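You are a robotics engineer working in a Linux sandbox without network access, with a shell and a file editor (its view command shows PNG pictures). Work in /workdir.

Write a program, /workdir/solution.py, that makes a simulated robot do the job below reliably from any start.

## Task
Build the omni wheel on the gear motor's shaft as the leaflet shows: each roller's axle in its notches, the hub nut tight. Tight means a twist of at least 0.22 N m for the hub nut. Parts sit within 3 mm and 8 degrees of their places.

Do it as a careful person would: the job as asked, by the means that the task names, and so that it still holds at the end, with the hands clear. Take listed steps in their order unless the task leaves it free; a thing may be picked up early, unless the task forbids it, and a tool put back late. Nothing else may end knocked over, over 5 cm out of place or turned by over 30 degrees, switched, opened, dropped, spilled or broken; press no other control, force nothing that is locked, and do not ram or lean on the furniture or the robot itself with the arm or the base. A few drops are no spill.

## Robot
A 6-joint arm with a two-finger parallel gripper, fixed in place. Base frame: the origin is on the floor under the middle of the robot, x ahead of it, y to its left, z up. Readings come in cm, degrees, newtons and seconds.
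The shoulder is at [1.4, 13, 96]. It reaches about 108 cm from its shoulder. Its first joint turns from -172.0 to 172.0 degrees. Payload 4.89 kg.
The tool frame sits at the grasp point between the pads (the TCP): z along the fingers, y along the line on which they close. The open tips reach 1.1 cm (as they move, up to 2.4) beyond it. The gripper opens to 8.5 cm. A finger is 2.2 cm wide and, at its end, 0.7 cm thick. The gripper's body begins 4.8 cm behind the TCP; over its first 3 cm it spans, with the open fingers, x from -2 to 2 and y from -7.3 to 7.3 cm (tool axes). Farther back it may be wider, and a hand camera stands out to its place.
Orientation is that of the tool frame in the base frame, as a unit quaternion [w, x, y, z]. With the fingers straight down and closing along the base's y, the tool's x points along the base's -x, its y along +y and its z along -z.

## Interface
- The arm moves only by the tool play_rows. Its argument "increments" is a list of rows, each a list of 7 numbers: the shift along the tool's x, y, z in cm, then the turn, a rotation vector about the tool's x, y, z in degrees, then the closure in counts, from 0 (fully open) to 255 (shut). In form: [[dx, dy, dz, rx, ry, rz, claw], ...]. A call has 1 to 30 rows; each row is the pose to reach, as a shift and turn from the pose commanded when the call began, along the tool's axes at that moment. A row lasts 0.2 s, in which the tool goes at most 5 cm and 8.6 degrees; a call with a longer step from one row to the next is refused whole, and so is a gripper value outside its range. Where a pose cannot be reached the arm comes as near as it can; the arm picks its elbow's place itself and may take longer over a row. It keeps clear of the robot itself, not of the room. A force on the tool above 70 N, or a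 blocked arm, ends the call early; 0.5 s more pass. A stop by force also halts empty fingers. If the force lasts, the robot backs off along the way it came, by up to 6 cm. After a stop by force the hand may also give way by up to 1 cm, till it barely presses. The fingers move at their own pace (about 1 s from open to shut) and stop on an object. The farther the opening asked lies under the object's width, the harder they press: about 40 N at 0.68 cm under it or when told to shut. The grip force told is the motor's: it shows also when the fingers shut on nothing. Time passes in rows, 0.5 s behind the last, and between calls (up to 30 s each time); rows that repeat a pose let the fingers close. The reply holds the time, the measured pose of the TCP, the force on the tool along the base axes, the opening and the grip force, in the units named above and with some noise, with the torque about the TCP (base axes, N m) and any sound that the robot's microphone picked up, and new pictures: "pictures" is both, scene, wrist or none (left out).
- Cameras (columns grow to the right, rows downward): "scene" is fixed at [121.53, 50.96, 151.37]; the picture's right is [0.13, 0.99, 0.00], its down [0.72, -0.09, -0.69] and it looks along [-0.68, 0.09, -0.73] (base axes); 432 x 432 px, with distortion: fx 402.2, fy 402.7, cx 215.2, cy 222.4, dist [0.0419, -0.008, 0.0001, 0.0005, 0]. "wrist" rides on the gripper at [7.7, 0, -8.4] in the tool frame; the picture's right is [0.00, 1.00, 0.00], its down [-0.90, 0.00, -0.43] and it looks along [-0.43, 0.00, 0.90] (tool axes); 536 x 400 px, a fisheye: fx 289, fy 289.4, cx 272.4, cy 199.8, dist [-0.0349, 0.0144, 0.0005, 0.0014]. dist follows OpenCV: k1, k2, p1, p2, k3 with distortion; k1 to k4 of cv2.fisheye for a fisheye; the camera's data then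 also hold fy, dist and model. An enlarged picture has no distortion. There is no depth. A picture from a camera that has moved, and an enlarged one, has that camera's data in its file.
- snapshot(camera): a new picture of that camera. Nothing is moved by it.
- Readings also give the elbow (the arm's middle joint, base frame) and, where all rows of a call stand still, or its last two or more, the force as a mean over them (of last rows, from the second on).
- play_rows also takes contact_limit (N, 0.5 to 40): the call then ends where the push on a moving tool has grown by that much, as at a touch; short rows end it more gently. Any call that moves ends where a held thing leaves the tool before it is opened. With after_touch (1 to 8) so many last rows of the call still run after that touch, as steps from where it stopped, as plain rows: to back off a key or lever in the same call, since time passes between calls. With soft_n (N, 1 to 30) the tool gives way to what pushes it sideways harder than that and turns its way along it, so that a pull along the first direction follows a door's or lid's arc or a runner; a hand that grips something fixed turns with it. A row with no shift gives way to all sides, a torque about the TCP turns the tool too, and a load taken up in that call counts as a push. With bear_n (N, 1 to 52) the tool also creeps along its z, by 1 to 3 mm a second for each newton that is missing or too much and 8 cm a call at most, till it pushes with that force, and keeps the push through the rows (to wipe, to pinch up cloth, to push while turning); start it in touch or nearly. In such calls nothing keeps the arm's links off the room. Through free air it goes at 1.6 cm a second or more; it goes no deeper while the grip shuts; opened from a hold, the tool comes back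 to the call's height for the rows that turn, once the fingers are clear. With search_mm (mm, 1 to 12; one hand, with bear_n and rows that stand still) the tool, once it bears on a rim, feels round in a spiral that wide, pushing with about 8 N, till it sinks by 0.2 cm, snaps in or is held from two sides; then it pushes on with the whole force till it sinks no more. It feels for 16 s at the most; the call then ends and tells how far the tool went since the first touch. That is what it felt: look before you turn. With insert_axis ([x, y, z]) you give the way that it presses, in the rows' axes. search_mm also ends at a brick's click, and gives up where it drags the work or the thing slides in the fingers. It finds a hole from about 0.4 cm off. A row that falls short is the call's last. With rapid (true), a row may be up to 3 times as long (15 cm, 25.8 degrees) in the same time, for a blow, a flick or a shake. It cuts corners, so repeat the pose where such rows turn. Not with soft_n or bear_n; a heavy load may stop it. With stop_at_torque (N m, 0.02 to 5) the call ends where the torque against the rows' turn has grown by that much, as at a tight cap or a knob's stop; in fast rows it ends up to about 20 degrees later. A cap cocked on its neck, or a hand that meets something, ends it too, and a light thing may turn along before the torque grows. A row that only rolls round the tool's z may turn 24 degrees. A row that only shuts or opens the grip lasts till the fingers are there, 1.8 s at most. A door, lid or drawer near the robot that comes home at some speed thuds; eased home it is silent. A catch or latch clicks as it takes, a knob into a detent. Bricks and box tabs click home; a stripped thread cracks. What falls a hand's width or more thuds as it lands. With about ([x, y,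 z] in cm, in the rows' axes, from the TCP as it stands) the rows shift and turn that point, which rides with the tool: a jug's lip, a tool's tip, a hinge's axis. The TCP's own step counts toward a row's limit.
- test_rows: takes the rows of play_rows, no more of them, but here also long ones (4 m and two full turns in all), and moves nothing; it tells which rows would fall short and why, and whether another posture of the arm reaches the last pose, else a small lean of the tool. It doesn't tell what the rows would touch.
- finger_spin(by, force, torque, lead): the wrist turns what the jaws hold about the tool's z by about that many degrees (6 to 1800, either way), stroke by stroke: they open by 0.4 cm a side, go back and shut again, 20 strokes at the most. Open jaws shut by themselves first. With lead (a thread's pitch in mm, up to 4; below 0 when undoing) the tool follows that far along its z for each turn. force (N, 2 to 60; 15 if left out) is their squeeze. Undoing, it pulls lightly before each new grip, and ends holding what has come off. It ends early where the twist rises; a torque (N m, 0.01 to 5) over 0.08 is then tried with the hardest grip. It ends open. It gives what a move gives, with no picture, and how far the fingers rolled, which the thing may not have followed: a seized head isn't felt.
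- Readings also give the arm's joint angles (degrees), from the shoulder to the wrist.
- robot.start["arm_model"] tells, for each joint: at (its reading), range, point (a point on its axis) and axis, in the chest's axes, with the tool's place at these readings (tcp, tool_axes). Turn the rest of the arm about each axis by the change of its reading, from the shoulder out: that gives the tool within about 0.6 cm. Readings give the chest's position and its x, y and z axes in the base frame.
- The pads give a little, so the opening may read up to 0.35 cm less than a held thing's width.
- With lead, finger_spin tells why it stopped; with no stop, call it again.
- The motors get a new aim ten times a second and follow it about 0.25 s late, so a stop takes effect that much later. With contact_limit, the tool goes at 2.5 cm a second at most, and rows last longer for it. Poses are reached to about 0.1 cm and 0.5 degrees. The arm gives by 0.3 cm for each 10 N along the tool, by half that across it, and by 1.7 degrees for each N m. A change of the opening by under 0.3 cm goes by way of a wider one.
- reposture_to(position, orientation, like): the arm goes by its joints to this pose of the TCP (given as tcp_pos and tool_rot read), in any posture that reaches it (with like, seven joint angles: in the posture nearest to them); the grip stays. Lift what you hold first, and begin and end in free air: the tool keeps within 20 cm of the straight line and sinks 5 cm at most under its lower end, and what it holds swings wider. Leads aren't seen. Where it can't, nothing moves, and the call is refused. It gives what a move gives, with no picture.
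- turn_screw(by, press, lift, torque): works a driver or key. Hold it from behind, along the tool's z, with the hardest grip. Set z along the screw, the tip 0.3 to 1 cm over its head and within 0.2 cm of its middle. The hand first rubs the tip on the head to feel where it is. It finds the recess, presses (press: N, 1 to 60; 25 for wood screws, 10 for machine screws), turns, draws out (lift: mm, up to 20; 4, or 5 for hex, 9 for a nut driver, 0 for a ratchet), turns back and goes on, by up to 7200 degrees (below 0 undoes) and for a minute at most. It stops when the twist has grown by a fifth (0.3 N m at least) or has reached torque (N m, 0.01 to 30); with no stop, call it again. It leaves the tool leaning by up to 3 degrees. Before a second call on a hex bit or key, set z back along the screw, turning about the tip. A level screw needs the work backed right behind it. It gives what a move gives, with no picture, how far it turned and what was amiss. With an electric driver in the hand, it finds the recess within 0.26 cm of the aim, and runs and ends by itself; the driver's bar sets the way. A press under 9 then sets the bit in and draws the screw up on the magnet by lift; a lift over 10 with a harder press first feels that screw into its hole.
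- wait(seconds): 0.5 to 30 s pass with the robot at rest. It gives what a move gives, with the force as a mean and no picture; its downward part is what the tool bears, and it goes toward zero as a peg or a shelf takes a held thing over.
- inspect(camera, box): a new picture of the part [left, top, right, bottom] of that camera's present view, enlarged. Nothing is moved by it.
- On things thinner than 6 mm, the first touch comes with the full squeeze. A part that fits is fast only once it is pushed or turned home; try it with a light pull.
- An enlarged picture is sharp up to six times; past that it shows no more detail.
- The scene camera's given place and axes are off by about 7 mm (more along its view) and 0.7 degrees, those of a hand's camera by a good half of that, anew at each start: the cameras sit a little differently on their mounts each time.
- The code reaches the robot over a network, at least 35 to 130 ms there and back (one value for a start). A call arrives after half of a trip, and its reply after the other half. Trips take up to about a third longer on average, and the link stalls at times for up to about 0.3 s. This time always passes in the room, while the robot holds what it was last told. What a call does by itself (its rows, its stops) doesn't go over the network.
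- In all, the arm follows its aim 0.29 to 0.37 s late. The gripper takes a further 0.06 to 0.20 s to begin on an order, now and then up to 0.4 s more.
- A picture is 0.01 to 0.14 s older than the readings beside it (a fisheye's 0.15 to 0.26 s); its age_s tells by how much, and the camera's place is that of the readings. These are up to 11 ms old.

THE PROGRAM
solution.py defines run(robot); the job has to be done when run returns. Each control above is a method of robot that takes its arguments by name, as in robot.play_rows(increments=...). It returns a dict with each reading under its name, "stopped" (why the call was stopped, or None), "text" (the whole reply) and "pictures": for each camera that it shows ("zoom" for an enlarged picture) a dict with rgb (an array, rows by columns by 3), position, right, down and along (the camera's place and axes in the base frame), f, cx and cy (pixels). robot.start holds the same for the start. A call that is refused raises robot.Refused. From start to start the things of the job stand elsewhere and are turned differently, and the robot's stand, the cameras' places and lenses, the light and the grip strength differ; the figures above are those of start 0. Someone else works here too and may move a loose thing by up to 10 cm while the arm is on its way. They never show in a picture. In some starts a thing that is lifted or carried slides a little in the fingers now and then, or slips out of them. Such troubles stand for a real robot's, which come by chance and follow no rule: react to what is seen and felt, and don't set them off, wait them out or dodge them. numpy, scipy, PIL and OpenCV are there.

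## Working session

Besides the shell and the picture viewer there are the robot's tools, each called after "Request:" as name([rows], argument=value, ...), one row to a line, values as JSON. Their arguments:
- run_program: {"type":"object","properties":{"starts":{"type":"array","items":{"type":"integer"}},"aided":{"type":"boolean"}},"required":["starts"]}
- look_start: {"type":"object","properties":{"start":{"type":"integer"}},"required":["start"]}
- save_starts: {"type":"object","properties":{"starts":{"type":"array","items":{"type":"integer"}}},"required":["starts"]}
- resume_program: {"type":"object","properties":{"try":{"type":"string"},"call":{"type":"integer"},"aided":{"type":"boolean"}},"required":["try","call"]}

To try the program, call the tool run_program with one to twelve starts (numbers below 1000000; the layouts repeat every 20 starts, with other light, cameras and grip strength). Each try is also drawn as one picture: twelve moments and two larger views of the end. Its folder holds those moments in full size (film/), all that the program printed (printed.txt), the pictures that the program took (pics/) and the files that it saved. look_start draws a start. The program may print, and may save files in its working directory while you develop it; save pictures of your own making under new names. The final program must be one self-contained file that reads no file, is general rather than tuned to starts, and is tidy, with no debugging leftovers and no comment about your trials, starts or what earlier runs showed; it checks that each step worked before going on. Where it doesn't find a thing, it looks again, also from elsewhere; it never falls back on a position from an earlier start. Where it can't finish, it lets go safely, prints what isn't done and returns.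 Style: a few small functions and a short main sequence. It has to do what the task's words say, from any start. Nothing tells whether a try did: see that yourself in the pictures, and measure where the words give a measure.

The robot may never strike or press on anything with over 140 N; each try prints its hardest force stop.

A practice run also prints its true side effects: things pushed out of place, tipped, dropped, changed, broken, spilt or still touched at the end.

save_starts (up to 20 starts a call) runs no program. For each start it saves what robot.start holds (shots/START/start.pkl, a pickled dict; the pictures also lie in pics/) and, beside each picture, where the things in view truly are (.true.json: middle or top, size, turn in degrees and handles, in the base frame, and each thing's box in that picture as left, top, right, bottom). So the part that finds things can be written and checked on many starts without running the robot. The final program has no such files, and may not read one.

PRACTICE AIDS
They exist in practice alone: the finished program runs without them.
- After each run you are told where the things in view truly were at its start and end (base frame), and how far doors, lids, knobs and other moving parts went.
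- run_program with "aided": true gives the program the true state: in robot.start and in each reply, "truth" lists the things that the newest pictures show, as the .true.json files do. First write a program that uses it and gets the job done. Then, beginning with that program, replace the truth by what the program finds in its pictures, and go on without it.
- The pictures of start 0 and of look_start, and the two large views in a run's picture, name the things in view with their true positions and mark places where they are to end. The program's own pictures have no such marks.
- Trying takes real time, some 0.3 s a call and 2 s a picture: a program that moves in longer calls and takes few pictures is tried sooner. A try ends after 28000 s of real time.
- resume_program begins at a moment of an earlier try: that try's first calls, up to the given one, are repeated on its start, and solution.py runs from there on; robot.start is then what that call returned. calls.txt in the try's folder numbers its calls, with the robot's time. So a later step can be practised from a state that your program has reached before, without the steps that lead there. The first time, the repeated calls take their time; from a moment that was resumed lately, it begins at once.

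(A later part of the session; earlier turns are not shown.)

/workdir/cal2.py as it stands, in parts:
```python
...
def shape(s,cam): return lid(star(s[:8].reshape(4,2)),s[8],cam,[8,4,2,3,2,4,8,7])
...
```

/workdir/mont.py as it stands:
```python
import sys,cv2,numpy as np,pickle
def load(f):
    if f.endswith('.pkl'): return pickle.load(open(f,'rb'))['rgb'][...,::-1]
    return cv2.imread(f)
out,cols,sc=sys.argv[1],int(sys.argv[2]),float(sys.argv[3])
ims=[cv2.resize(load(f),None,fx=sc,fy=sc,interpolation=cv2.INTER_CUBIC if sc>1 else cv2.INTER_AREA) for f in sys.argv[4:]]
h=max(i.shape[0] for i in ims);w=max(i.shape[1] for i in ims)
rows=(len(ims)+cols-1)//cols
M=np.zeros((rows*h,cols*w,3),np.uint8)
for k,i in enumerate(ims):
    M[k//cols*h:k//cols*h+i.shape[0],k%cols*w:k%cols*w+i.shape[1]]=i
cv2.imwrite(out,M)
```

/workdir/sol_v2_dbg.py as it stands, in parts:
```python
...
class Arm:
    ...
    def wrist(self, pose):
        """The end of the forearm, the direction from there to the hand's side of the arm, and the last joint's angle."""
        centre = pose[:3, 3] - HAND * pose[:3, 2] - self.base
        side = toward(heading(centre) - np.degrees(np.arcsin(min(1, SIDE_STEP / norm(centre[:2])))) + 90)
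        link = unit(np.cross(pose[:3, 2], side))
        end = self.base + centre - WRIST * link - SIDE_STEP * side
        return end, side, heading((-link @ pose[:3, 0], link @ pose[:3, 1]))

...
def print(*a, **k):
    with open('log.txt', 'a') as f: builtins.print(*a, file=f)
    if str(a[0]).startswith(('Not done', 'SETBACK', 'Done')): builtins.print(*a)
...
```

Request:
run_program(starts=[2,4,9,6,10,11,12,14,15,16,18,19], aided=true)

```text
start 2: the program ran to its end; ended at 849 s after 429 calls; force stops 0; side effects: none; picture: runs/015_start2/film.png
truly, at the start (base frame, cm): notched hub middle [22.9, 67.1, 75.5], turned 25.0 degrees; hub cover middle [72.5, 58.9, 74.9], turned -116.0 degrees; roller middle [24.9, 43.9, 76.1], turned 75.0 degrees; roller middle [46.3, 58.2, 75.9], turned -163.0 degrees; roller middle [55.1, 66.4, 75.3], turned 130.0 degrees; roller middle [38.2, 62.2, 75.9], turned -71.0 degrees; roller middle [48.2, 43.7, 76.1], turned -76.0 degrees; roller middle [37.0, 70.1, 75.3], turned -142.0 degrees; hub nut middle [55.9, 57.1, 74.8], turned 68.0 degrees; roller board middle [37.4, 47.1, 74.5], turned 0.0 degrees
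truly, at the end (base frame, cm): notched hub middle [43.0, 61.8, 83.1], turned 0.0 degrees; hub cover middle [43.1, 61.8, 83.7], turned -120.0 degrees; roller middle [49.0, 61.8, 82.4], turned -180.0 degrees; roller middle [46.0, 56.6, 82.4], turned 120.0 degrees; roller middle [46.0, 67.0, 82.4], turned 60.0 degrees; roller middle [37.1, 61.8, 82.4], turned 0.0 degrees; roller middle [40.1, 56.6, 82.4], turned -119.0 degrees; roller middle [40.1, 67.0, 82.4], turned 120.0 degrees; hub nut middle [43.0, 61.8, 85.5], turned 87.0 degrees; roller board middle [37.4, 47.1, 74.5], turned 0.0 degrees; leaflet middle [47.8, 91.0, 87.3], turned -4.0 degrees; laser scanner middle [9.5, 67.8, 75.9], turned 0.0 degrees; thumb nut middle [8.5, 58.8, 74.8], turned -90.0 degrees
SETBACK mount_rollers the arm was stopped: stopped in row 1: the held thing left the tool; the commanded pose is now the measured one 300
Done: the wheel is built and its nut is tight.

start 4: the program ran to its end; ended at 836 s after 441 calls; force stops 0; side effects: none; picture: runs/015_start4/film.png
truly, at the start (base frame, cm): notched hub middle [32.2, 64.8, 75.5], turned -178.0 degrees; hub cover middle [72.0, 69.5, 74.9], turned -87.0 degrees; roller middle [24.9, 48.2, 75.3], turned -42.0 degrees; roller middle [44.2, 66.3, 75.3], turned -51.0 degrees; roller middle [47.3, 57.6, 75.7], turned 76.0 degrees; roller middle [64.5, 62.8, 75.4], turned -175.0 degrees; roller middle [58.4, 71.0, 75.3], turned -118.0 degrees; roller middle [71.9, 50.9, 75.3], turned 89.0 degrees; hub nut middle [84.4, 52.6, 74.8], turned 5.0 degrees; thumb nut middle [18.5, 58.8, 74.8], turned -90.0 degrees; thumb nut middle [18.5, 52.8, 74.8], turned -90.0 degrees; laser scanner middle [19.5, 67.8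, 75.9], turned 0.0 degrees; stop cap middle [9.5, 52.8, 75.2], turned 0.0 degrees; thumb nut middle [18.5, 46.8, 74.8], turned -90.0 degrees; camera mast middle [-3.2, 47.3, 79.9], turned 0.0 degrees; stereo camera middle [8.5, 46.3, 75.3], turned 0.0 degrees
truly, at the end (base frame, cm): notched hub middle [53.0, 61.8, 83.1], turned 118.0 degrees; hub cover middle [53.0, 61.8, 83.7], turned -62.0 degrees; roller middle [49.9, 56.7, 82.4], turned -122.0 degrees; roller middle [50.3, 67.1, 82.4], turned -62.0 degrees; roller middle [47.0, 62.0, 82.4], turned 178.0 degrees; roller middle [59.0, 61.6, 82.4], turned 178.0 degrees; roller middle [55.9, 56.6, 82.4], turned -62.0 degrees; roller middle [56.2, 66.9, 82.4], turned 58.0 degrees; hub nut middle [53.0, 61.8, 85.5], turned 2.0 degrees; roller board middle [49.0, 47.5, 74.5], turned 0.0 degrees; leaflet middle [45.8, 90.2, 87.3], turned 7.0 degrees; laser scanner middle [19.5, 67.8, 75.9], turned 0.0 degrees; thumb nut middle [18.5, 58.8, 74.8], turned -90.0 degrees
Done: the wheel is built and its nut is tight.

start 9: the program ran to its end; ended at 828 s after 405 calls; force stops 0; side effects: none; picture: runs/015_start9/film.png
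truly, at the start (base frame, cm): notched hub middle [31.1, 56.6, 75.5], turned -13.0 degrees; hub cover middle [73.2, 61.5, 74.9], turned -89.0 degrees; roller middle [46.0, 46.8, 75.3], turned 68.0 degrees; roller middle [45.5, 64.7, 75.3], turned -116.0 degrees; roller middle [20.2, 40.5, 75.3], turned 57.0 degrees; roller middle [60.0, 59.2, 75.3], turned -6.0 degrees; roller middle [52.5, 43.0, 76.2], turned -27.0 degrees; roller middle [67.2, 36.2, 75.3], turned -65.0 degrees; hub nut middle [62.6, 50.6, 74.8], turned 148.0 degrees; thumb nut middle [13.5, 47.8, 74.8], turned -90.0 degrees; thumb nut middle [13.5, 53.8, 74.8], turned -90.0 degrees; thumb nut middle [13.5, 41.8, 74.8], turned -90.0 degrees; laser scanner middle [14.5, 62.8, 75.9], turned 0.0 degrees; stop cap middle [4.5, 47.8, 75.2], turned 0.0 degrees; stereo camera middle [3.5, 41.3, 75.3], turned 0.0 degrees; roller board middle [47.2, 41.5, 74.5], turned 4.0 degrees
truly, at the end (base frame, cm): notched hub middle [48.0, 56.8, 83.1], turned -60.0 degrees; hub cover middle [48.0, 56.8, 83.7], turned -61.0 degrees; roller middle [42.0, 56.8, 82.4], turned 0.0 degrees; roller middle [45.0, 62.0, 82.4], turned -60.0 degrees; roller middle [45.0, 51.5, 82.4], turned -121.0 degrees; roller middle [54.0, 56.7, 82.4], turned -1.0 degrees; roller middle [51.1, 61.9, 82.4], turned -120.0 degrees; roller middle [50.9, 51.6, 82.4], turned -60.0 degrees; hub nut middle [48.0, 56.8, 85.5], turned 127.0 degrees; roller board middle [47.2, 41.5, 74.5], turned 4.0 degrees; leaflet middle [50.5, 87.9, 87.3], turned -10.0 degrees; laser scanner middle [14.5, 62.8, 75.9], turned 0.0 degrees; thumb nut middle [13.5, 53.8, 74.8], turned -90.0 degrees
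Done: the wheel is built and its nut is tight.

start 6: the program ran to its end; ended at 1003 s after 595 calls; force stops 0; side effects: none; picture: runs/015_start6/film.png
truly, at the start (base frame, cm): notched hub middle [69.1, 28.5, 75.5], turned 86.0 degrees; hub cover middle [97.2, 0.6, 74.9], turned -177.0 degrees; roller middle [52.0, 23.9, 75.3], turned -49.0 degrees; roller middle [76.6, 10.3, 75.9], turned -60.0 degrees; roller middle [52.1, 19.9, 75.3], turned -29.0 degrees; roller middle [61.1, 9.7, 76.2], turned -81.0 degrees; roller middle [79.4, 2.8, 75.5], turned 134.0 degrees; roller middle [88.9, -13.2, 75.3], turned -57.0 degrees; hub nut middle [91.5, 15.5, 74.8], turned 102.0 degrees
truly, at the end (base frame, cm): notched hub middle [81.2, 13.3, 83.1], turned 76.0 degrees; hub cover middle [81.2, 13.3, 83.8], turned -164.0 degrees; roller middle [75.4, 11.8, 82.4], turned -164.0 degrees; roller middle [82.6, 19.2, 82.4], turned -105.0 degrees; roller middle [86.9, 15.0, 82.4], turned 15.0 degrees; roller middle [85.4, 9.0, 82.4], turned -45.0 degrees; roller middle [76.9, 17.5, 82.4], turned -44.0 degrees; roller middle [79.7, 7.5, 82.4], turned -104.0 degrees; hub nut middle [91.5, 15.5, 74.8], turned 102.0 degrees
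SETBACK mount_rollers the roller is not where it was 156
SETBACK mount_cover the arm was stopped: stopped in row 4: the held thing left the tool; the commanded pose is now the measured one 360
SETBACK mount_nut no loose nut is in sight 420
SETBACK mount_nut no loose nut is in sight 438
SETBACK mount_nut no loose nut is in sight 468
SETBACK mount_nut no loose nut is in sight 498
SETBACK mount_nut no loose nut is in sight 528
SETBACK mount_nut no loose nut is in sight 558
SETBACK mount_nut no loose nut is in sight 588
Not done: screw the nut tight. The trouble: no loose nut is in sight.

start 10: the program ran to its end; ended at 812 s after 411 calls; force stops 0; side effects: none; picture: runs/015_start10/film.png
truly, at the start (base frame, cm): notched hub middle [44.7, 61.4, 75.5], turned -34.0 degrees; hub cover middle [71.8, 29.6, 74.9], turned -152.0 degrees; roller middle [47.4, 43.4, 75.3], turned -131.0 degrees; roller middle [27.5, 52.5, 75.3], turned -114.0 degrees; roller middle [57.9, 21.5, 75.3], turned 113.0 degrees; roller middle [45.2, 32.5, 76.1], turned 142.0 degrees; roller middle [65.2, 17.7, 75.3], turned 134.0 degrees; roller middle [61.3, 31.7, 75.3], turned 127.0 degrees; hub nut middle [81.4, 18.1, 74.8], turned 8.0 degrees; roller board middle [44.0, 35.8, 74.5], turned -42.0 degrees
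truly, at the end (base frame, cm): notched hub middle [56.4, 45.1, 83.1], turned -45.0 degrees; hub cover middle [56.4, 45.1, 83.7], turned -165.0 degrees; roller middle [52.2, 49.3, 82.4], turned 136.0 degrees; roller middle [50.6, 43.5, 82.4], turned 15.0 degrees; roller middle [60.7, 40.9, 82.4], turned 136.0 degrees; roller middle [58.0, 50.9, 82.4], turned 76.0 degrees; roller middle [55.0, 39.3, 82.4], turned 76.0 degrees; roller middle [62.1, 46.7, 82.4], turned -165.0 degrees; hub nut middle [56.4, 45.1, 85.5], turned 26.0 degrees; roller board middle [44.2, 35.7, 74.5], turned -42.0 degrees; leaflet middle [78.1, 60.8, 87.3], turned -54.0 degrees; laser scanner middle [37.0, 73.0, 75.9], turned -45.0 degrees; thumb nut middle [29.9, 67.4, 74.8], turned -135.0 degrees
SETBACK mount_rollers the roller is not where it was 99
Done: the wheel is built and its nut is tight.

start 11: the program ran to its end; ended at 964 s after 504 calls; force stops 0; side effects: none; picture: runs/015_start11/film.png
truly, at the start (base frame, cm): notched hub middle [32.4, 62.7, 75.5], turned 92.0 degrees; hub cover middle [68.8, 63.1, 74.9], turned -64.0 degrees; roller middle [25.0, 45.9, 75.3], turned -74.0 degrees; roller middle [40.0, 47.5, 76.1], turned 0.0 degrees; roller middle [47.4, 62.1, 75.8], turned -93.0 degrees; roller middle [51.3, 55.3, 75.5], turned -15.0 degrees; roller middle [76.1, 45.5, 75.3], turned 43.0 degrees; roller middle [48.1, 44.2, 76.1], turned 167.0 degrees; hub nut middle [90.1, 60.3, 74.8], turned 158.0 degrees
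truly, at the end (base frame, cm): notched hub middle [53.0, 61.8, 83.1], turned 58.0 degrees; hub cover middle [53.0, 61.8, 83.7], turned -62.0 degrees; roller middle [58.9, 61.5, 82.4], turned -2.0 degrees; roller middle [49.8, 56.8, 82.4], turned -122.0 degrees; roller middle [50.2, 67.1, 82.4], turned -62.0 degrees; roller middle [47.0, 62.0, 82.4], turned -2.0 degrees; roller middle [55.7, 56.5, 82.4], turned 118.0 degrees; roller middle [56.3, 66.9, 82.4], turned 58.0 degrees; hub nut middle [53.0, 61.8, 85.5], turned 150.0 degrees; roller board middle [49.0, 47.5, 74.5], turned 0.0 degrees; leaflet middle [56.3, 93.8, 87.3], turned 20.0 degrees; laser scanner middle [19.5, 67.8, 75.9], turned 0.0 degrees
SETBACK mount_rollers the fingers met something above the roller 159
SETBACK mount_rollers the fingers met something above the roller 179
SETBACK mount_rollers the roller is not where it was 218
Done: the wheel is built and its nut is tight.

start 12: the program ran to its end; ended at 806 s after 433 calls; force stops 0; side effects: none; picture: runs/015_start12/film.png
truly, at the start (base frame, cm): notched hub middle [36.4, 71.5, 75.5], turned 86.0 degrees; hub cover middle [75.9, 68.4, 74.9], turned 94.0 degrees; roller middle [60.1, 74.0, 75.3], turned 125.0 degrees; roller middle [37.9, 58.2, 75.3], turned -95.0 degrees; roller middle [49.3, 59.5, 75.3], turned 48.0 degrees; roller middle [57.5, 60.3, 75.3], turned -103.0 degrees; roller middle [57.9, 51.2, 76.1], turned 0.0 degrees; roller middle [45.8, 47.1, 76.0], turned 179.0 degrees; hub nut middle [49.0, 77.7, 74.8], turned -86.0 degrees
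truly, at the end (base frame, cm): notched hub middle [53.0, 66.8, 83.1], turned 61.0 degrees; hub cover middle [53.0, 66.8, 83.7], turned 121.0 degrees; roller middle [59.0, 66.9, 82.4], turned -179.0 degrees; roller middle [50.0, 71.9, 82.4], turned -59.0 degrees; roller middle [47.1, 66.7, 82.4], turned 1.0 degrees; roller middle [56.1, 61.6, 82.4], turned -59.0 degrees; roller middle [50.1, 61.6, 82.4], turned -119.0 degrees; roller middle [55.9, 72.0, 82.4], turned 61.0 degrees; hub nut middle [53.0, 66.8, 85.5], turned -15.0 degrees; roller board middle [48.9, 51.3, 74.5], turned 0.0 degrees; leaflet middle [55.4, 96.1, 87.3], turned 16.0 degrees; laser scanner middle [19.5, 72.8, 75.9], turned 0.0 degrees
SETBACK calibrate the views of the hub do not agree 20
Done: the wheel is built and its nut is tight.

start 14: the program ran to its end; ended at 761 s after 377 calls; force stops 0; side effects: none; picture: runs/015_start14/film.png
truly, at the start (base frame, cm): notched hub middle [37.5, 73.9, 75.5], turned -161.0 degrees; hub cover middle [68.0, 76.5, 74.9], turned -37.0 degrees; roller middle [23.3, 56.2, 75.4], turned -10.0 degrees; roller middle [59.1, 59.7, 76.1], turned -75.0 degrees; roller middle [39.9, 64.8, 75.3], turned 65.0 degrees; roller middle [69.7, 59.0, 75.3], turned -1.0 degrees; roller middle [86.5, 57.1, 75.3], turned -146.0 degrees; roller middle [50.9, 63.8, 75.3], turned 80.0 degrees; hub nut middle [78.4, 54.5, 74.8], turned 85.0 degrees; roller board middle [47.3, 56.7, 74.5], turned -2.0 degrees
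truly, at the end (base frame, cm): notched hub middle [53.0, 71.8, 83.1], turned 180.0 degrees; hub cover middle [53.0, 71.8, 83.7], turned -60.0 degrees; roller middle [49.9, 66.6, 82.4], turned -120.0 degrees; roller middle [56.0, 77.0, 82.4], turned -120.0 degrees; roller middle [50.0, 76.9, 82.4], turned 120.0 degrees; roller middle [59.0, 71.8, 82.4], turned 0.0 degrees; roller middle [56.0, 66.6, 82.4], turned 120.0 degrees; roller middle [47.0, 71.7, 82.4], turned 180.0 degrees; hub nut middle [53.0, 71.8, 85.5], turned 89.0 degrees; roller board middle [47.3, 56.7, 74.5], turned -2.0 degrees; leaflet middle [56.3, 100.6, 87.3], turned -5.0 degrees; laser scanner middle [19.5, 77.8, 75.9], turned 0.0 degrees; thumb nut middle [18.5, 68.8, 74.8], turned -90.0 degrees
Done: the wheel is built and its nut is tight.

start 15: the program ran to its end; ended at 853 s after 435 calls; force stops 0; side effects: none; picture: runs/015_start15/film.png
truly, at the start (base frame, cm): notched hub middle [73.1, 18.1, 75.5], turned -30.0 degrees; hub cover middle [106.4, -17.0, 74.9], turned 123.0 degrees; roller middle [76.1, 1.2, 75.3], turned 6.0 degrees; roller middle [57.1, 0.1, 75.3], turned -132.0 degrees; roller middle [85.9, 6.4, 75.9], turned -128.0 degrees; roller middle [82.0, -16.9, 76.1], turned 135.0 degrees; roller middle [76.9, -9.9, 76.1], turned -45.0 degrees; roller middle [65.5, 9.4, 75.3], turned -151.0 degrees; hub nut middle [92.0, -10.4, 74.8], turned -57.0 degrees
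truly, at the end (base frame, cm): notched hub middle [84.7, 2.7, 83.1], turned -45.0 degrees; hub cover middle [84.7, 2.7, 83.7], turned 135.0 degrees; roller middle [78.9, 1.2, 82.4], turned -165.0 degrees; roller middle [83.1, -3.1, 82.4], turned -105.0 degrees; roller middle [86.3, 8.5, 82.4], turned -105.0 degrees; roller middle [90.4, 4.3, 82.4], turned -165.0 degrees; roller middle [88.9, -1.5, 82.4], turned -45.0 degrees; roller middle [80.4, 6.9, 82.4], turned -45.0 degrees; hub nut middle [84.7, 2.7, 85.5], turned -82.0 degrees; roller board middle [70.6, -3.7, 74.5], turned -45.0 degrees; leaflet middle [110.3, 14.0, 87.3], turned -53.0 degrees; laser scanner middle [65.3, 30.6, 75.9], turned -45.0 degrees; thumb nut middle [58.2, 25.0, 74.8], turned -135.0 degrees
SETBACK clear_motor the arm was stopped: stopped in row 1: the held thing left the tool; the commanded pose is now the measured one 53
SETBACK mount_rollers the arm was stopped: stopped in row 2: the held thing left the tool; the commanded pose is now the measured one 225
Done: the wheel is built and its nut is tight.

start 16: the program ran to its end; ended at 784 s after 399 calls; force stops 0; side effects: none; picture: runs/015_start16/film.png
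truly, at the start (base frame, cm): notched hub middle [22.8, 73.4, 75.5], turned 3.0 degrees; hub cover middle [59.6, 72.1, 74.9], turned 122.0 degrees; roller middle [37.4, 64.2, 75.3], turned 104.0 degrees; roller middle [59.0, 56.1, 75.4], turned 132.0 degrees; roller middle [36.4, 52.6, 75.3], turned -85.0 degrees; roller middle [14.4, 56.5, 75.3], turned -136.0 degrees; roller middle [70.0, 54.8, 75.3], turned -112.0 degrees; roller middle [45.5, 63.2, 75.3], turned -90.0 degrees; hub nut middle [73.4, 63.2, 74.8], turned -55.0 degrees; camera mast middle [-13.2, 57.3, 79.9], turned 0.0 degrees; thumb nut middle [8.5, 56.8, 74.8], turned -90.0 degrees; stereo camera middle [-1.5, 56.3, 75.3], turned 0.0 degrees; thumb nut middle [8.5, 62.8, 74.8], turned -90.0 degrees; stop cap middle [-0.5, 62.8, 75.2], turned 0.0 degrees; thumb nut middle [8.5, 68.8, 74.8], turned -90.0 degrees
truly, at the end (base frame, cm): notched hub middle [43.0, 71.8, 83.1], turned -61.0 degrees; hub cover middle [43.0, 71.8, 83.7], turned 119.0 degrees; roller middle [37.1, 71.8, 82.4], turned 179.0 degrees; roller middle [40.0, 77.0, 82.4], turned 119.0 degrees; roller middle [40.0, 66.6, 82.4], turned 59.0 degrees; roller middle [46.1, 76.9, 82.4], turned -121.0 degrees; roller middle [46.0, 66.5, 82.4], turned -61.0 degrees; roller middle [49.0, 71.7, 82.4], turned -1.0 degrees; hub nut middle [43.0, 71.8, 85.5], turned -62.0 degrees; roller board middle [39.0, 57.5, 74.5], turned 0.0 degrees; leaflet middle [51.4, 100.6, 87.3], turned 9.0 degrees; laser scanner middle [9.5, 77.8, 75.9], turned 0.0 degrees; thumb nut middle [8.5, 68.8, 74.8], turned -90.0 degrees
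Done: the wheel is built and its nut is tight.

start 18: the program ran to its end; ended at 701 s after 372 calls; force stops 0; side effects: none; picture: runs/015_start18/film.png
truly, at the start (base frame, cm): notched hub middle [83.1, 7.0, 75.5], turned 155.0 degrees; hub cover middle [77.2, -26.4, 74.9], turned -83.0 degrees; roller middle [75.7, -3.7, 75.4], turned -47.0 degrees; roller middle [61.7, -5.7, 76.1], turned -121.0 degrees; roller middle [72.6, -10.1, 75.9], turned 177.0 degrees; roller middle [90.3, -39.0, 75.3], turned -135.0 degrees; roller middle [78.2, -38.4, 75.3], turned -71.0 degrees; roller middle [59.5, -29.4, 76.1], turned 99.0 degrees; hub nut middle [63.1, -42.2, 74.8], turned -154.0 degrees; camera mast middle [62.3, 43.2, 79.9], turned -90.0 degrees; stereo camera middle [61.3, 31.5, 75.3], turned -90.0 degrees; thumb nut middle [61.8, 21.5, 74.8], turned 180.0 degrees; stop cap middle [67.8, 30.5, 75.2], turned -90.0 degrees; thumb nut middle [67.8, 21.5, 74.8], turned 180.0 degrees; antenna middle [62.3, 48.5, 79.2], turned 180.0 degrees; thumb nut middle [73.8, 21.5, 74.8], turned 180.0 degrees
truly, at the end (base frame, cm): notched hub middle [76.8, -13.0, 83.1], turned 150.0 degrees; hub cover middle [76.8, -13.0, 83.7], turned -150.0 degrees; roller middle [76.9, -18.9, 82.4], turned -90.0 degrees; roller middle [82.0, -15.9, 82.4], turned -30.0 degrees; roller middle [76.7, -7.0, 82.4], turned -90.0 degrees; roller middle [82.0, -10.0, 82.4], turned -150.0 degrees; roller middle [71.6, -16.0, 82.4], turned -150.0 degrees; roller middle [71.6, -10.0, 82.4], turned 150.0 degrees; hub nut middle [76.8, -13.0, 85.5], turned -164.0 degrees; roller board middle [61.6, -11.7, 74.5], turned -91.0 degrees; leaflet middle [106.3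, -7.5, 87.3], turned -98.0 degrees; laser scanner middle [82.8, 20.5, 75.9], turned -90.0 degrees; thumb nut middle [73.8, 21.5, 74.8], turned 180.0 degrees
Done: the wheel is built and its nut is tight.

start 19: the program ran to its end; ended at 768 s after 395 calls; force stops 0; side effects: none; picture: runs/015_start19/film.png
truly, at the start (base frame, cm): notched hub middle [32.5, 69.5, 75.5], turned -88.0 degrees; hub cover middle [73.6, 66.6, 74.9], turned -46.0 degrees; roller middle [26.4, 62.1, 75.3], turned -90.0 degrees; roller middle [45.7, 54.5, 76.1], turned 71.0 degrees; roller middle [50.7, 72.9, 75.6], turned -163.0 degrees; roller middle [20.2, 53.3, 75.5], turned 89.0 degrees; roller middle [58.6, 66.9, 75.3], turned 87.0 degrees; roller middle [63.1, 47.8, 75.3], turned -45.0 degrees; hub nut middle [68.0, 49.3, 74.8], turned -52.0 degrees; roller board middle [40.2, 52.3, 74.5], turned -4.0 degrees; thumb nut middle [13.5, 51.8, 74.8], turned -90.0 degrees
truly, at the end (base frame, cm): notched hub middle [48.0, 66.8, 83.1], turned -120.0 degrees; hub cover middle [48.0, 66.8, 83.7], turned -60.0 degrees; roller middle [45.0, 61.6, 82.4], turned -119.0 degrees; roller middle [54.0, 66.8, 82.4], turned -180.0 degrees; roller middle [44.9, 71.9, 82.4], turned 120.0 degrees; roller middle [50.9, 72.0, 82.4], turned 60.0 degrees; roller middle [51.0, 61.7, 82.4], turned 120.0 degrees; roller middle [42.1, 66.7, 82.4], turned 0.0 degrees; hub nut middle [48.0, 66.8, 85.5], turned -56.0 degrees; roller board middle [40.2, 52.3, 74.5], turned -4.0 degrees; leaflet middle [37.3, 94.3, 87.3], turned 6.0 degrees; laser scanner middle [14.5, 72.8, 75.9], turned 0.0 degrees
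Done: the wheel is built and its nut is tight.
```

```bash
cd /workdir && cp solution.py sol_v2_dbg.py; grep -E '^(survey|locate nut|SETBACK|STEP|on motor)' runs/015_start6/log.txt | cut -c1-130 | head -40; grep -h '^hex' runs/015_start*/log.txt; ls runs/015_start6/dbg | grep -E 'chart|locate' | tail -12 | tr '\n' ' '
```

```text
STEP calibrate 0
STEP find_motor 20
survey {'plate': 1, 'hub': 1, 'cover': 1, 'roller': 7, 'nut': 1}
STEP clear_motor 37
STEP mount_hub 88
STEP mount_rollers 118
SETBACK mount_rollers the roller is not where it was 156
STEP mount_cover 348
SETBACK mount_cover the arm was stopped: stopped in row 4: the held thing left the tool; the commanded pose is now the measured on
survey {'plate': 0, 'hub': 0, 'cover': 1, 'roller': 1, 'nut': 0}
STEP mount_nut 412
survey {'plate': 0, 'hub': 0, 'cover': 0, 'roller': 1, 'nut': 0}
SETBACK mount_nut no loose nut is in sight 420
survey {'plate': 0, 'hub': 0, 'cover': 0, 'roller': 1, 'nut': 0}
SETBACK mount_nut no loose nut is in sight 438
survey {'plate': 1, 'hub': 0, 'cover': 0, 'roller': 1, 'nut': 0}
SETBACK mount_nut no loose nut is in sight 468
survey {'plate': 1, 'hub': 0, 'cover': 0, 'roller': 1, 'nut': 0}
SETBACK mount_nut no loose nut is in sight 498
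survey {'plate': 1, 'hub': 0, 'cover': 0, 'roller': 1, 'nut': 0}
SETBACK mount_nut no loose nut is in sight 528
survey {'plate': 1, 'hub': 0, 'cover': 0, 'roller': 1, 'nut': 0}
SETBACK mount_nut no loose nut is in sight 558
survey {'plate': 1, 'hub': 0, 'cover': 0, 'roller': 1, 'nut': 0}
SETBACK mount_nut no loose nut is in sight 588
hex 45.46 [41.8  67.64] apart 0.04
hex 30.24 [52.73 77.71] apart 0.08
hex 30.5 [54.83 81.7 ] apart 0.03
hex 30.44 [56.78 85.78] apart 0.03
hex 45.18 [ 1.95 78.73] apart 0.05
hex 30.62 [62.74 80.78] apart 0.02
hex 0.79 [-10.4   71.98] apart 0.08
hex 29.88 [57.84 78.93] apart 0.02
hex 30.58 [59.03 72.04] apart 0.03
hex 30.12 [52.72 77.66] apart 0.03
hex 45.09 [10.04 76.37] apart 0.0
hex 29.91 [53.51 70.6 ] apart 0.07
049_locate.jpg 054_locate.jpg 060_locate.jpg 065_chart.jpg 066_locate.jpg 071_chart.jpg 072_chart.jpg 073_chart.jpg 074_chart.jpg 075_chart.jpg 076_chart.jpg 077_chart.jpg 
```

```bash
cd /workdir && grep -B9 -A1 'met something' runs/015_start11/log.txt | cut -c1-140; grep -E '^cal|^SETBACK cal' runs/015_start12/log.txt; for s in 2 4 9 6 10 11 14 15 16 18 19; do grep '^cal' runs/015_start$s/log.txt | tail -1; done
```

```text
      truth err [ 0.03  0.12 -0.01] yaw -0.0 tilt 0
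locate roller [48.02 68.86 75.18 | 57.7 4.1 0.0] 1.0
      truth err [ 0.12  0.06 -0.12] yaw -1.3 tilt 84
locate roller [47.97 68.75 75.08 | 59.8 -2.4 0.0] 1.0
      truth err [ 0.07 -0.05 -0.22] yaw 0.8 tilt 84
grasp 8.56 [0.00 0.40 1.21 | -90.0 -20.0 0.0] 6.8 -0.15
close [47.93 68.82 75.32 | 59.9 -0.7 0.0] 0.7
      truth err [0.03 0.02 0.02] yaw 0.9 tilt 84
   t=261 ['contact_limit'] stopped: row 6: the force on the tool changed by as F [0.9, 0.1, 0.4] miss [-0.17 0.06 -1.57 | 0.5 0.2 -0.5]
SETBACK mount_rollers the fingers met something above the roller 159
seated? hub [-0.01 0.01 -0.02 | 0.0 -0.1 0.1] 0.89
seated? roller [0.01 0.04 -0.03 | -0.7 1.7 -0.0] 0.59
      truth err [ 0.02  0.13 -0.04] yaw -0.0 tilt 0
locate roller [47.85 68.84 75.11 | 59.9 -2.6 -0.0] 1.0
      truth err [ 0.05 -0.06 -0.19] yaw 0.9 tilt 90
grasp 6.43 [0.00 0.58 1.24 | -90.0 -30.0 0.0] 6.8 0.2
close [47.81 68.90 75.34 | 59.6 -0.1 0.0] 0.8
      truth err [ 0.01 -0.    0.04] yaw 0.6 tilt 90
   t=293 ['contact_limit'] stopped: row 5: the force on the tool changed by as F [-0.5, -0.5, 0.3] miss [0.01 0.07 -1.95 | 0.3 0.4 -0.2]
SETBACK mount_rollers the fingers met something above the roller 179
seated? hub [0.02 0.00 -0.02 | -0.0 0.1 0.1] 0.95
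cal [36.46 71.43 74.02 | 55.9 0.0 0.0] 0.98 [ 0.01 -0.02 -0.   -0.17 -0.06 -0.03]
cal [36.46 71.59 74.03 | 55.9 0.0 0.0] 0.98 [ 0.06  0.09  0.05 -0.22 -0.05 -0.05]
cal [36.41 71.57 74.09 | 56.4 0.0 0.0] 0.97 [ 0.04  0.02 -0.03 -0.34  0.17 -0.53]
cal [36.42 71.56 73.73 | 56.4 0.0 0.0] 0.97 [ 0.07 -0.08  0.31 -0.23  0.07 -0.52]
cal [36.42 71.56 73.67 | 56.4 0.0 0.0] 0.8 [ 0.06 -0.11  0.36 -0.26  0.08 -0.48]
cal [36.42 71.56 73.79 | 56.4 0.0 0.0] 0.48 [ 0.05 -0.03  0.25 -0.18  0.13 -0.53]
cal [36.42 71.55 73.85 | 56.5 0.0 0.0] 0.3 [ 0.01  0.01  0.2  -0.15  0.2  -0.56]
SETBACK calibrate the views of the hub do not agree 20
cal [36.47 71.43 74.00 | 55.9 0.0 0.0] 0.97 [ 0.01 -0.02 -0.   -0.21 -0.08 -0.04]
cal [36.47 71.57 74.01 | 55.9 0.0 0.0] 0.97 [ 0.07  0.08  0.05 -0.26 -0.08 -0.06]
cal [36.40 71.54 74.01 | 56.6 0.0 0.0] 0.97 [ 0.03 -0.06  0.02 -0.4   0.22 -0.7 ]
cal [36.41 71.53 74.09 | 56.6 0.0 0.0] 0.97 [ 0.06  0.03 -0.04 -0.3   0.14 -0.7 ]
cal [36.42 71.54 73.98 | 56.5 0.0 0.0] 0.83 [ 0.07 -0.02  0.06 -0.32  0.1  -0.65]
cal [36.41 71.54 73.97 | 56.5 0.0 0.0] 0.83 [ 0.07 -0.03  0.07 -0.33  0.1  -0.64]
cal [36.42 71.54 73.96 | 56.5 0.0 0.0] 0.83 [ 0.08 -0.01  0.09 -0.29  0.08 -0.64]
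cal [23.00 67.10 73.93 | 54.7 0.0 0.0] 0.88 [ 0.17 -0.06  0.54  0.23 -0.01  0.7 ]
cal [32.14 64.81 73.93 | 31.6 0.0 0.0] 0.87 [-0.11 -0.67  0.06 -0.12  0.1  -0.23]
cal [31.12 56.56 74.00 | 16.9 0.0 0.0] 0.84 [-0.05  0.19 -0.84  0.17 -0.09  0.76]
cal [69.11 28.48 74.01 | 56.4 0.0 0.0] 0.88 [-0.27 -0.17 -0.16  0.11  0.02 -0.28]
cal [44.71 61.32 73.92 | 56.2 0.0 0.0] 0.79 [ 0.06 -0.11  0.13 -0.12  0.12  0.16]
cal [32.41 62.74 73.98 | 1.7 0.0 0.0] 0.81 [ 0.23  0.03  0.99  0.13  0.02 -0.32]
cal [37.47 73.83 73.91 | 49.0 0.0 0.0] 0.88 [-0.01 -0.11 -0.24 -0.06  0.22  0.09]
cal [73.11 18.04 73.94 | -0.1 0.0 0.0] 0.86 [ 0.08  0.04  0.03  0.09  0.05 -0.12]
cal [22.74 73.44 74.01 | 32.9 0.0 0.0] 0.88 [-0.19  0.47  1.65  0.62 -0.01  0.29]
cal [83.09 6.96 73.94 | 5.6 0.0 0.0] 0.79 [-0.26 -0.1   0.3   0.02  0.07 -0.01]
cal [32.45 69.49 74.00 | 1.9 0.0 0.0] 0.82 [-0.14 -0.08 -0.51 -0.09 -0.42 -0.38]
```

```bash
cd /workdir && D=runs/015_start6; python3 mont.py v/m.png 3 0.9 $D/dbg/002_chart.jpg $D/dbg/071_chart.jpg $D/dbg/077_chart.jpg; python3 - <<'EOF'
import cv2,numpy as np,glob
a=cv2.imread('v/m.png')
fs=sorted(glob.glob('runs/015_start6/pics/*wrist.png'))
print(len(fs), fs[-10:])
b=np.hstack([cv2.imread(f) for f in fs[-9:-6]])
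b=cv2.resize(b,(a.shape[1],int(b.shape[0]*a.shape[1]/b.shape[1])))
cv2.imwrite('v/m.png',np.vstack([a,b]))
EOF
```

```text
70 ['runs/015_start6/pics/626_wrist.png', 'runs/015_start6/pics/629_wrist.png', 'runs/015_start6/pics/631_wrist.png', 'runs/015_start6/pics/633_wrist.png', 'runs/015_start6/pics/635_wrist.png', 'runs/015_start6/pics/637_wrist.png', 'runs/015_start6/pics/639_wrist.png', 'runs/015_start6/pics/641_wrist.png', 'runs/015_start6/pics/643_wrist.png', 'runs/015_start6/pics/645_wrist.png']
```

View /workdir/v/m.png

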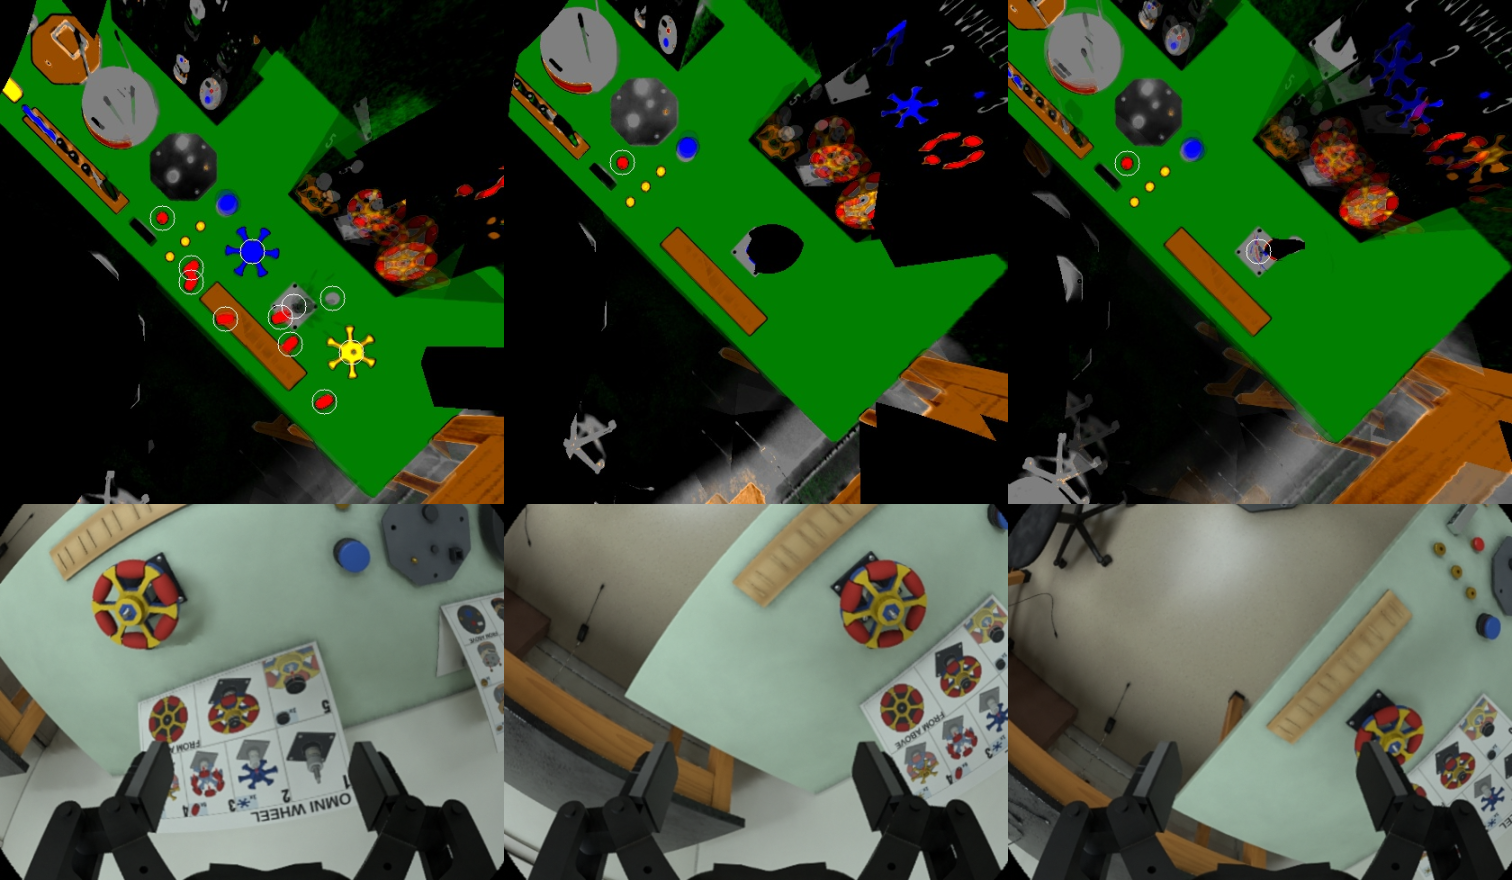

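```bash
cd /workdir && grep -v -E 'seated|truth|saved' runs/015_start11/log.txt | sed -n '12,72p' | cut -c1-118 | grep -v -E '^hold|^gripped|stopped:  F'; ls runs/015_start11/dbg | sed -n '20,45p' | tr '\n' ' '
```

```text
motor [53.07 61.85 73.98 | 0.0 0.0 0.0] 1.0
hex 30.24 [52.73 77.71] apart 0.08
STEP clear_motor 36
locate roller [51.34 55.36 75.40 | 73.9 -17.4 0.0] 0.88
grasp 0.02 [0.00 0.00 1.40 | 0.0 0.0 0.0] 3.8 0.67
close [51.30 55.32 75.51 | 73.0 -11.4 -0.0] 0.85
   t=95 ['contact_limit'] stopped: row 8: the force on the tool changed by as F [-0.6, 0.5, 0.5] miss [-0.08 -0.14 -0.
aside [41.66 71.74 75.28 | 85.9 0.0 0.0] [0.07 -0.13 0.08 | 0.1 -0.1 0.1]
locate roller [47.45 62.13 75.85 | -4.9 -25.9 0.0] 1.0
grasp 0.12 [0.00 0.00 1.40 | 0.0 0.0 0.0] 3.8 0.76
close [47.47 62.16 75.78 | -4.1 -24.3 0.0] 0.96
   t=132 ['contact_limit'] stopped: row 7: the force on the tool changed by as F [-0.3, 0.7, -0.2] miss [-0.05 0.15 -0
aside [19.66 77.49 75.28 | 18.6 0.0 0.0] [0.02 0.15 0.03 | -0.4 0.2 0.1]
STEP mount_hub 84
locate hub [32.42 62.76 73.98 | 1.7 -0.1 -0.2] 0.99
grasp 0.0 [0.00 0.00 3.85 | 60.0 0.0 0.0] 4.0 7.79
close [32.41 62.76 73.97 | 1.7 -0.1 -0.2] 0.97
   t=169 ['contact_limit'] stopped: row 12: the force on the tool changed by a F [-1.5, -0.8, -0.7] miss [-0.06 0.04 -
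down [-0.00 0.07 2.66 | 0.2 -0.0 -0.3]
   t=174 ['bear_n', 'search_mm', 'insert_axis'] stopped: row 5: it sank and bears again, or is held F [-0.5, 0.1, 0.6]
pressed [-0.02 0.03 -0.04 | -0.3 -0.1 -0.0]
STEP mount_rollers 115
locate roller [19.69 77.64 75.10 | 19.4 4.0 0.0] 1.0
grasp 0.11 [0.00 0.00 1.40 | 0.0 0.0 0.0] 3.8 2.82
close [19.72 77.64 75.18 | 18.3 -1.2 0.0] 0.97
   t=229 ['contact_limit'] stopped: row 10: the force on the tool changed by a F [0.2, -1.1, 0.9] miss [-0.04 -0.00 -0
down [0.03 -0.01 -0.12 | -0.0 -0.1 -0.1]
locate roller [48.02 68.86 75.18 | 57.7 4.1 0.0] 1.0
locate roller [47.97 68.75 75.08 | 59.8 -2.4 0.0] 1.0
grasp 8.56 [0.00 0.40 1.21 | -90.0 -20.0 0.0] 6.8 -0.15
close [47.93 68.82 75.32 | 59.9 -0.7 0.0] 0.7
   t=261 ['contact_limit'] stopped: row 6: the force on the tool changed by as F [0.9, 0.1, 0.4] miss [-0.17 0.06 -1.5
SETBACK mount_rollers the fingers met something above the roller 159
locate roller [47.85 68.84 75.11 | 59.9 -2.6 -0.0] 1.0
grasp 6.43 [0.00 0.58 1.24 | -90.0 -30.0 0.0] 6.8 0.2
close [47.81 68.90 75.34 | 59.6 -0.1 0.0] 0.8
   t=293 ['contact_limit'] stopped: row 5: the force on the tool changed by as F [-0.5, -0.5, 0.3] miss [0.01 0.07 -1.
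SETBACK mount_rollers the fingers met something above the roller 179
locate roller [47.86 68.85 75.14 | 60.1 -2.8 0.0] 1.0
grasp 4.4 [0.00 0.40 1.21 | -90.0 -20.0 0.0] 6.8 0.63
close [47.84 68.91 75.27 | 59.6 -0.5 0.0] 0.88
   t=336 ['contact_limit'] stopped: row 3: the force on the tool changed by as F [0.5, -1.9, 0.7] miss [-0.07 -0.03 -2
aside [47.91 75.99 75.28 | 60.8 0.0 0.0] [-0.05 -0.07 1.63 | -0.1 -0.1 0.1]
locate roller [48.97 75.35 75.15 | 61.3 2.3 0.0] 1.0
grasp 0.8 [0.00 0.00 1.40 | 0.0 0.0 0.0] 3.3 0.6
close [48.97 75.35 75.15 | 61.3 2.3 -0.0] 0.0
020_obst.jpg 021_close.jpg 022_hold.jpg 023_rollers.jpg 024_locate.jpg 025_locate.jpg 026_obst.jpg 027_close.jpg 028_rollers.jpg 029_locate.jpg 030_obst.jpg 031_close.jpg 032_rollers.jpg 033_locate.jpg 034_obst.jpg 035_close.jpg 036_hold.jpg 037_locate.jpg 038_obst.jpg 039_close.jpg 040_rollers.jpg 041_locate.jpg 042_locate.jpg 043_obst.jpg 044_close.jpg 045_hold.jpg 
```

```bash
cd /workdir && D=runs/015_start11/dbg; python3 mont.py v/m.png 4 0.68 $D/024_locate.jpg $D/026_obst.jpg $D/030_obst.jpg $D/034_obst.jpg $D/036_hold.jpg $D/037_locate.jpg $D/038_obst.jpg $D/041_locate.jpg; grep -A4 '^aside \[41.66' runs/015_start11/log.txt | cut -c1-150; grep -B3 '^aside \[41.66' runs/015_start11/log.txt | cut -c1-150
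```

```text
aside [41.66 71.74 75.28 | 85.9 0.0 0.0] [0.07 -0.13 0.08 | 0.1 -0.1 0.1]
locate roller [47.45 62.13 75.85 | -4.9 -25.9 0.0] 1.0
      truth err [0.05 0.03 0.05] yaw -1.9 tilt 22
grasp 0.12 [0.00 0.00 1.40 | 0.0 0.0 0.0] 3.8 0.76
close [47.47 62.16 75.78 | -4.1 -24.3 0.0] 0.96
hold [0.02 0.03 -0.03 | 0.1 1.0 0.0] 0.8
      truth err [-0.02  0.11  0.01] yaw 0.0 tilt 7
   t=95 ['contact_limit'] stopped: row 8: the force on the tool changed by as F [-0.6, 0.5, 0.5] miss [-0.08 -0.14 -0.58 | -0.1 -0.1 -0.1]
aside [41.66 71.74 75.28 | 85.9 0.0 0.0] [0.07 -0.13 0.08 | 0.1 -0.1 0.1]
```

View /workdir/v/m.png

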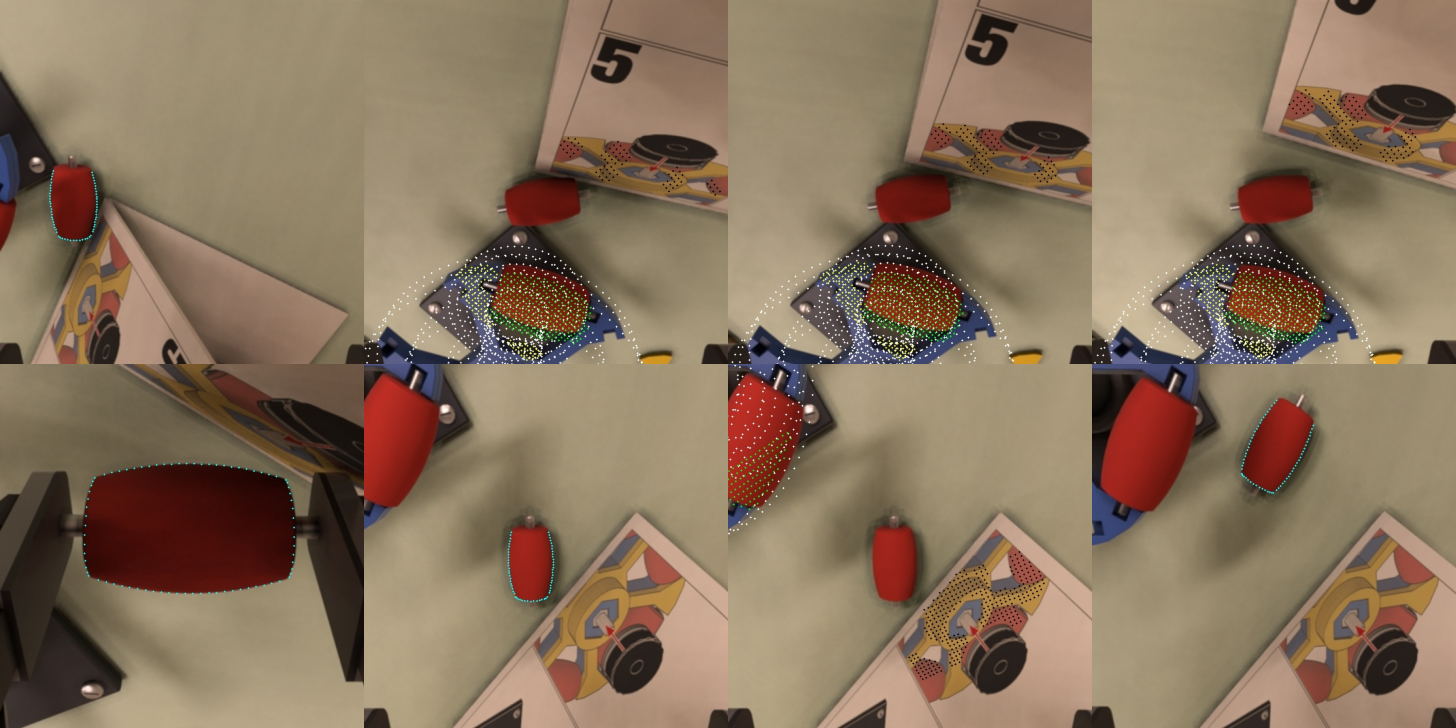

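```bash
cd /workdir && python3 - <<'EOF'
import json,glob,numpy as np
for s in range(20):
    seen={}
    for f in glob.glob(f'shots/{s}/pics/*.true.json'):
        T=json.load(open(f)); T=T['things'] if isinstance(T,dict) else T
        for t in T: seen.setdefault(t['name'],t)
    if s==0: print(sorted(seen)); print(seen.get('leaflet'))
    l=seen.get('leaflet')
    print(s, l and (l['centre'],l['size'],l['yaw'],l.get('tilt')))
EOF
cat runs/015_start11/printed.txt | head; python3 mont.py v/m.png 1 0.8 runs/015_start11/film.png
```

```text
['hub cover', 'hub nut', 'notched hub', 'roller']
None
0 None
1 None
2 None
3 None
4 None
5 None
6 None
7 None
8 None
9 None
10 None
11 None
12 None
13 None
14 None
15 None
16 None
17 None
18 None
19 None
SETBACK mount_rollers the fingers met something above the roller 159
SETBACK mount_rollers the fingers met something above the roller 179
SETBACK mount_rollers the roller is not where it was 218
Done: the wheel is built and its nut is tight.
```

View /workdir/v/m.png

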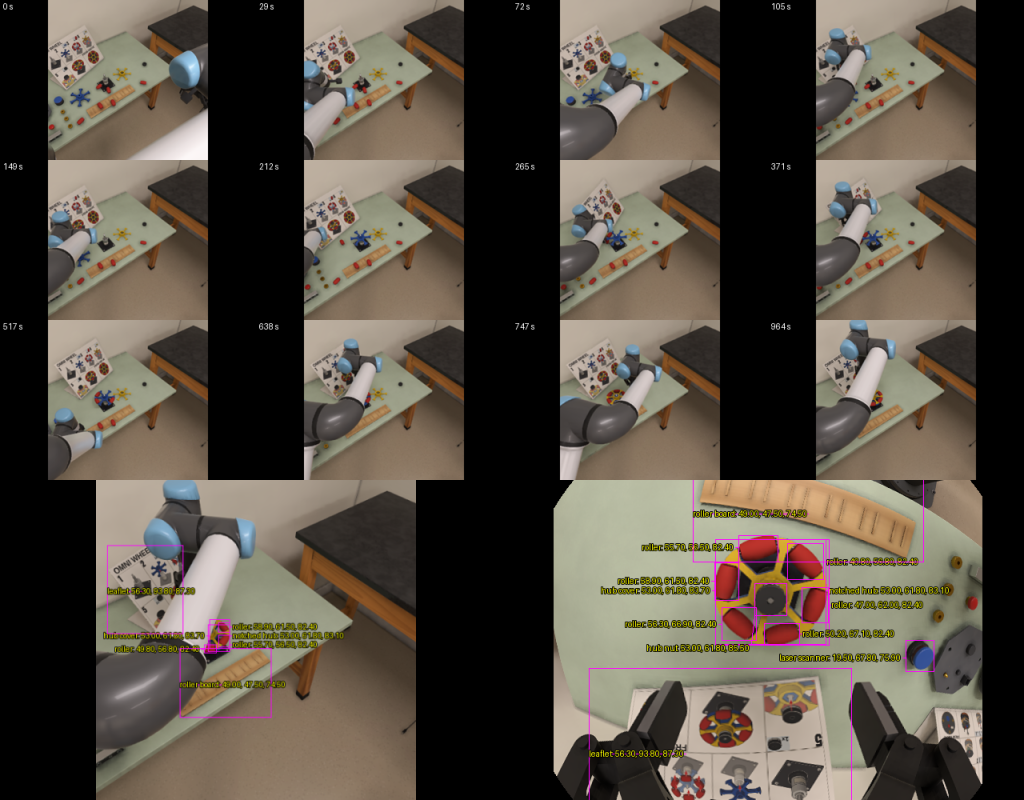

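```bash
cd /workdir && ls runs/015_start11/pics | head -12; ls runs/015_start11/pics | grep -c true; head -c 900 runs/015_start11/calls.txt; ls runs/015_start11/film; python3 mont.py v/m.png 3 0.95 $(ls runs/015_start11/pics/*wrist.png | sed -n '3,8p')
```

```text
000_scene.json
000_scene.png
000_wrist.json
000_wrist.png
001_scene.json
001_scene.png
005_wrist.json
005_wrist.png
007_zoom.json
007_zoom.png
010_zoom.json
010_zoom.png
0
1 0.1 s snapshot
2 1.8 s play_rows
3 6.6 s play_rows
4 6.7 s snapshot
5 8.6 s play_rows
6 8.7 s inspect
7 12.3 s play_rows
8 12.4 s inspect
9 14.4 s play_rows
10 14.5 s inspect
11 18.2 s play_rows
12 18.3 s inspect
13 23.4 s play_rows
14 25.0 s play_rows
15 25.1 s inspect
16 29.3 s play_rows
17 29.4 s inspect
18 32.0 s play_rows
19 32.1 s inspect
20 36.1 s play_rows
21 36.2 s snapshot
22 38.6 s play_rows
23 38.7 s snapshot
24 41.7 s play_rows
25 41.8 s snapshot
26 44.8 s play_rows
27 44.9 s snapshot
28 47.3 s play_rows
29 47.4 s snapshot
30 50.2 s play_rows
31 50.4 s snapshot
32 57.7 s play_rows
33 57.8 s inspect
34 62.7 s play_rows
35 65.0 s play_rows
36 65.2 s inspect
37 69.2 s play_rows
38 69.3 s inspect
39 71.6 s play_rows
40 73.6 s play_rows
41 73.7 s inspect
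42 75.6 s play_rows
43 76.8 s play_rows
44 78.2 s play_rows
45 80.6 s play_rows
46 81.9 s play_rows
47 83.1 s play_rows
48 8400_0s.png
01_29s.png
02_72s.png
03_105s.png
04_149s.png
05_212s.png
06_265s.png
07_371s.png
08_517s.png
09_638s.png
10_747s.png
11_964s.png
```

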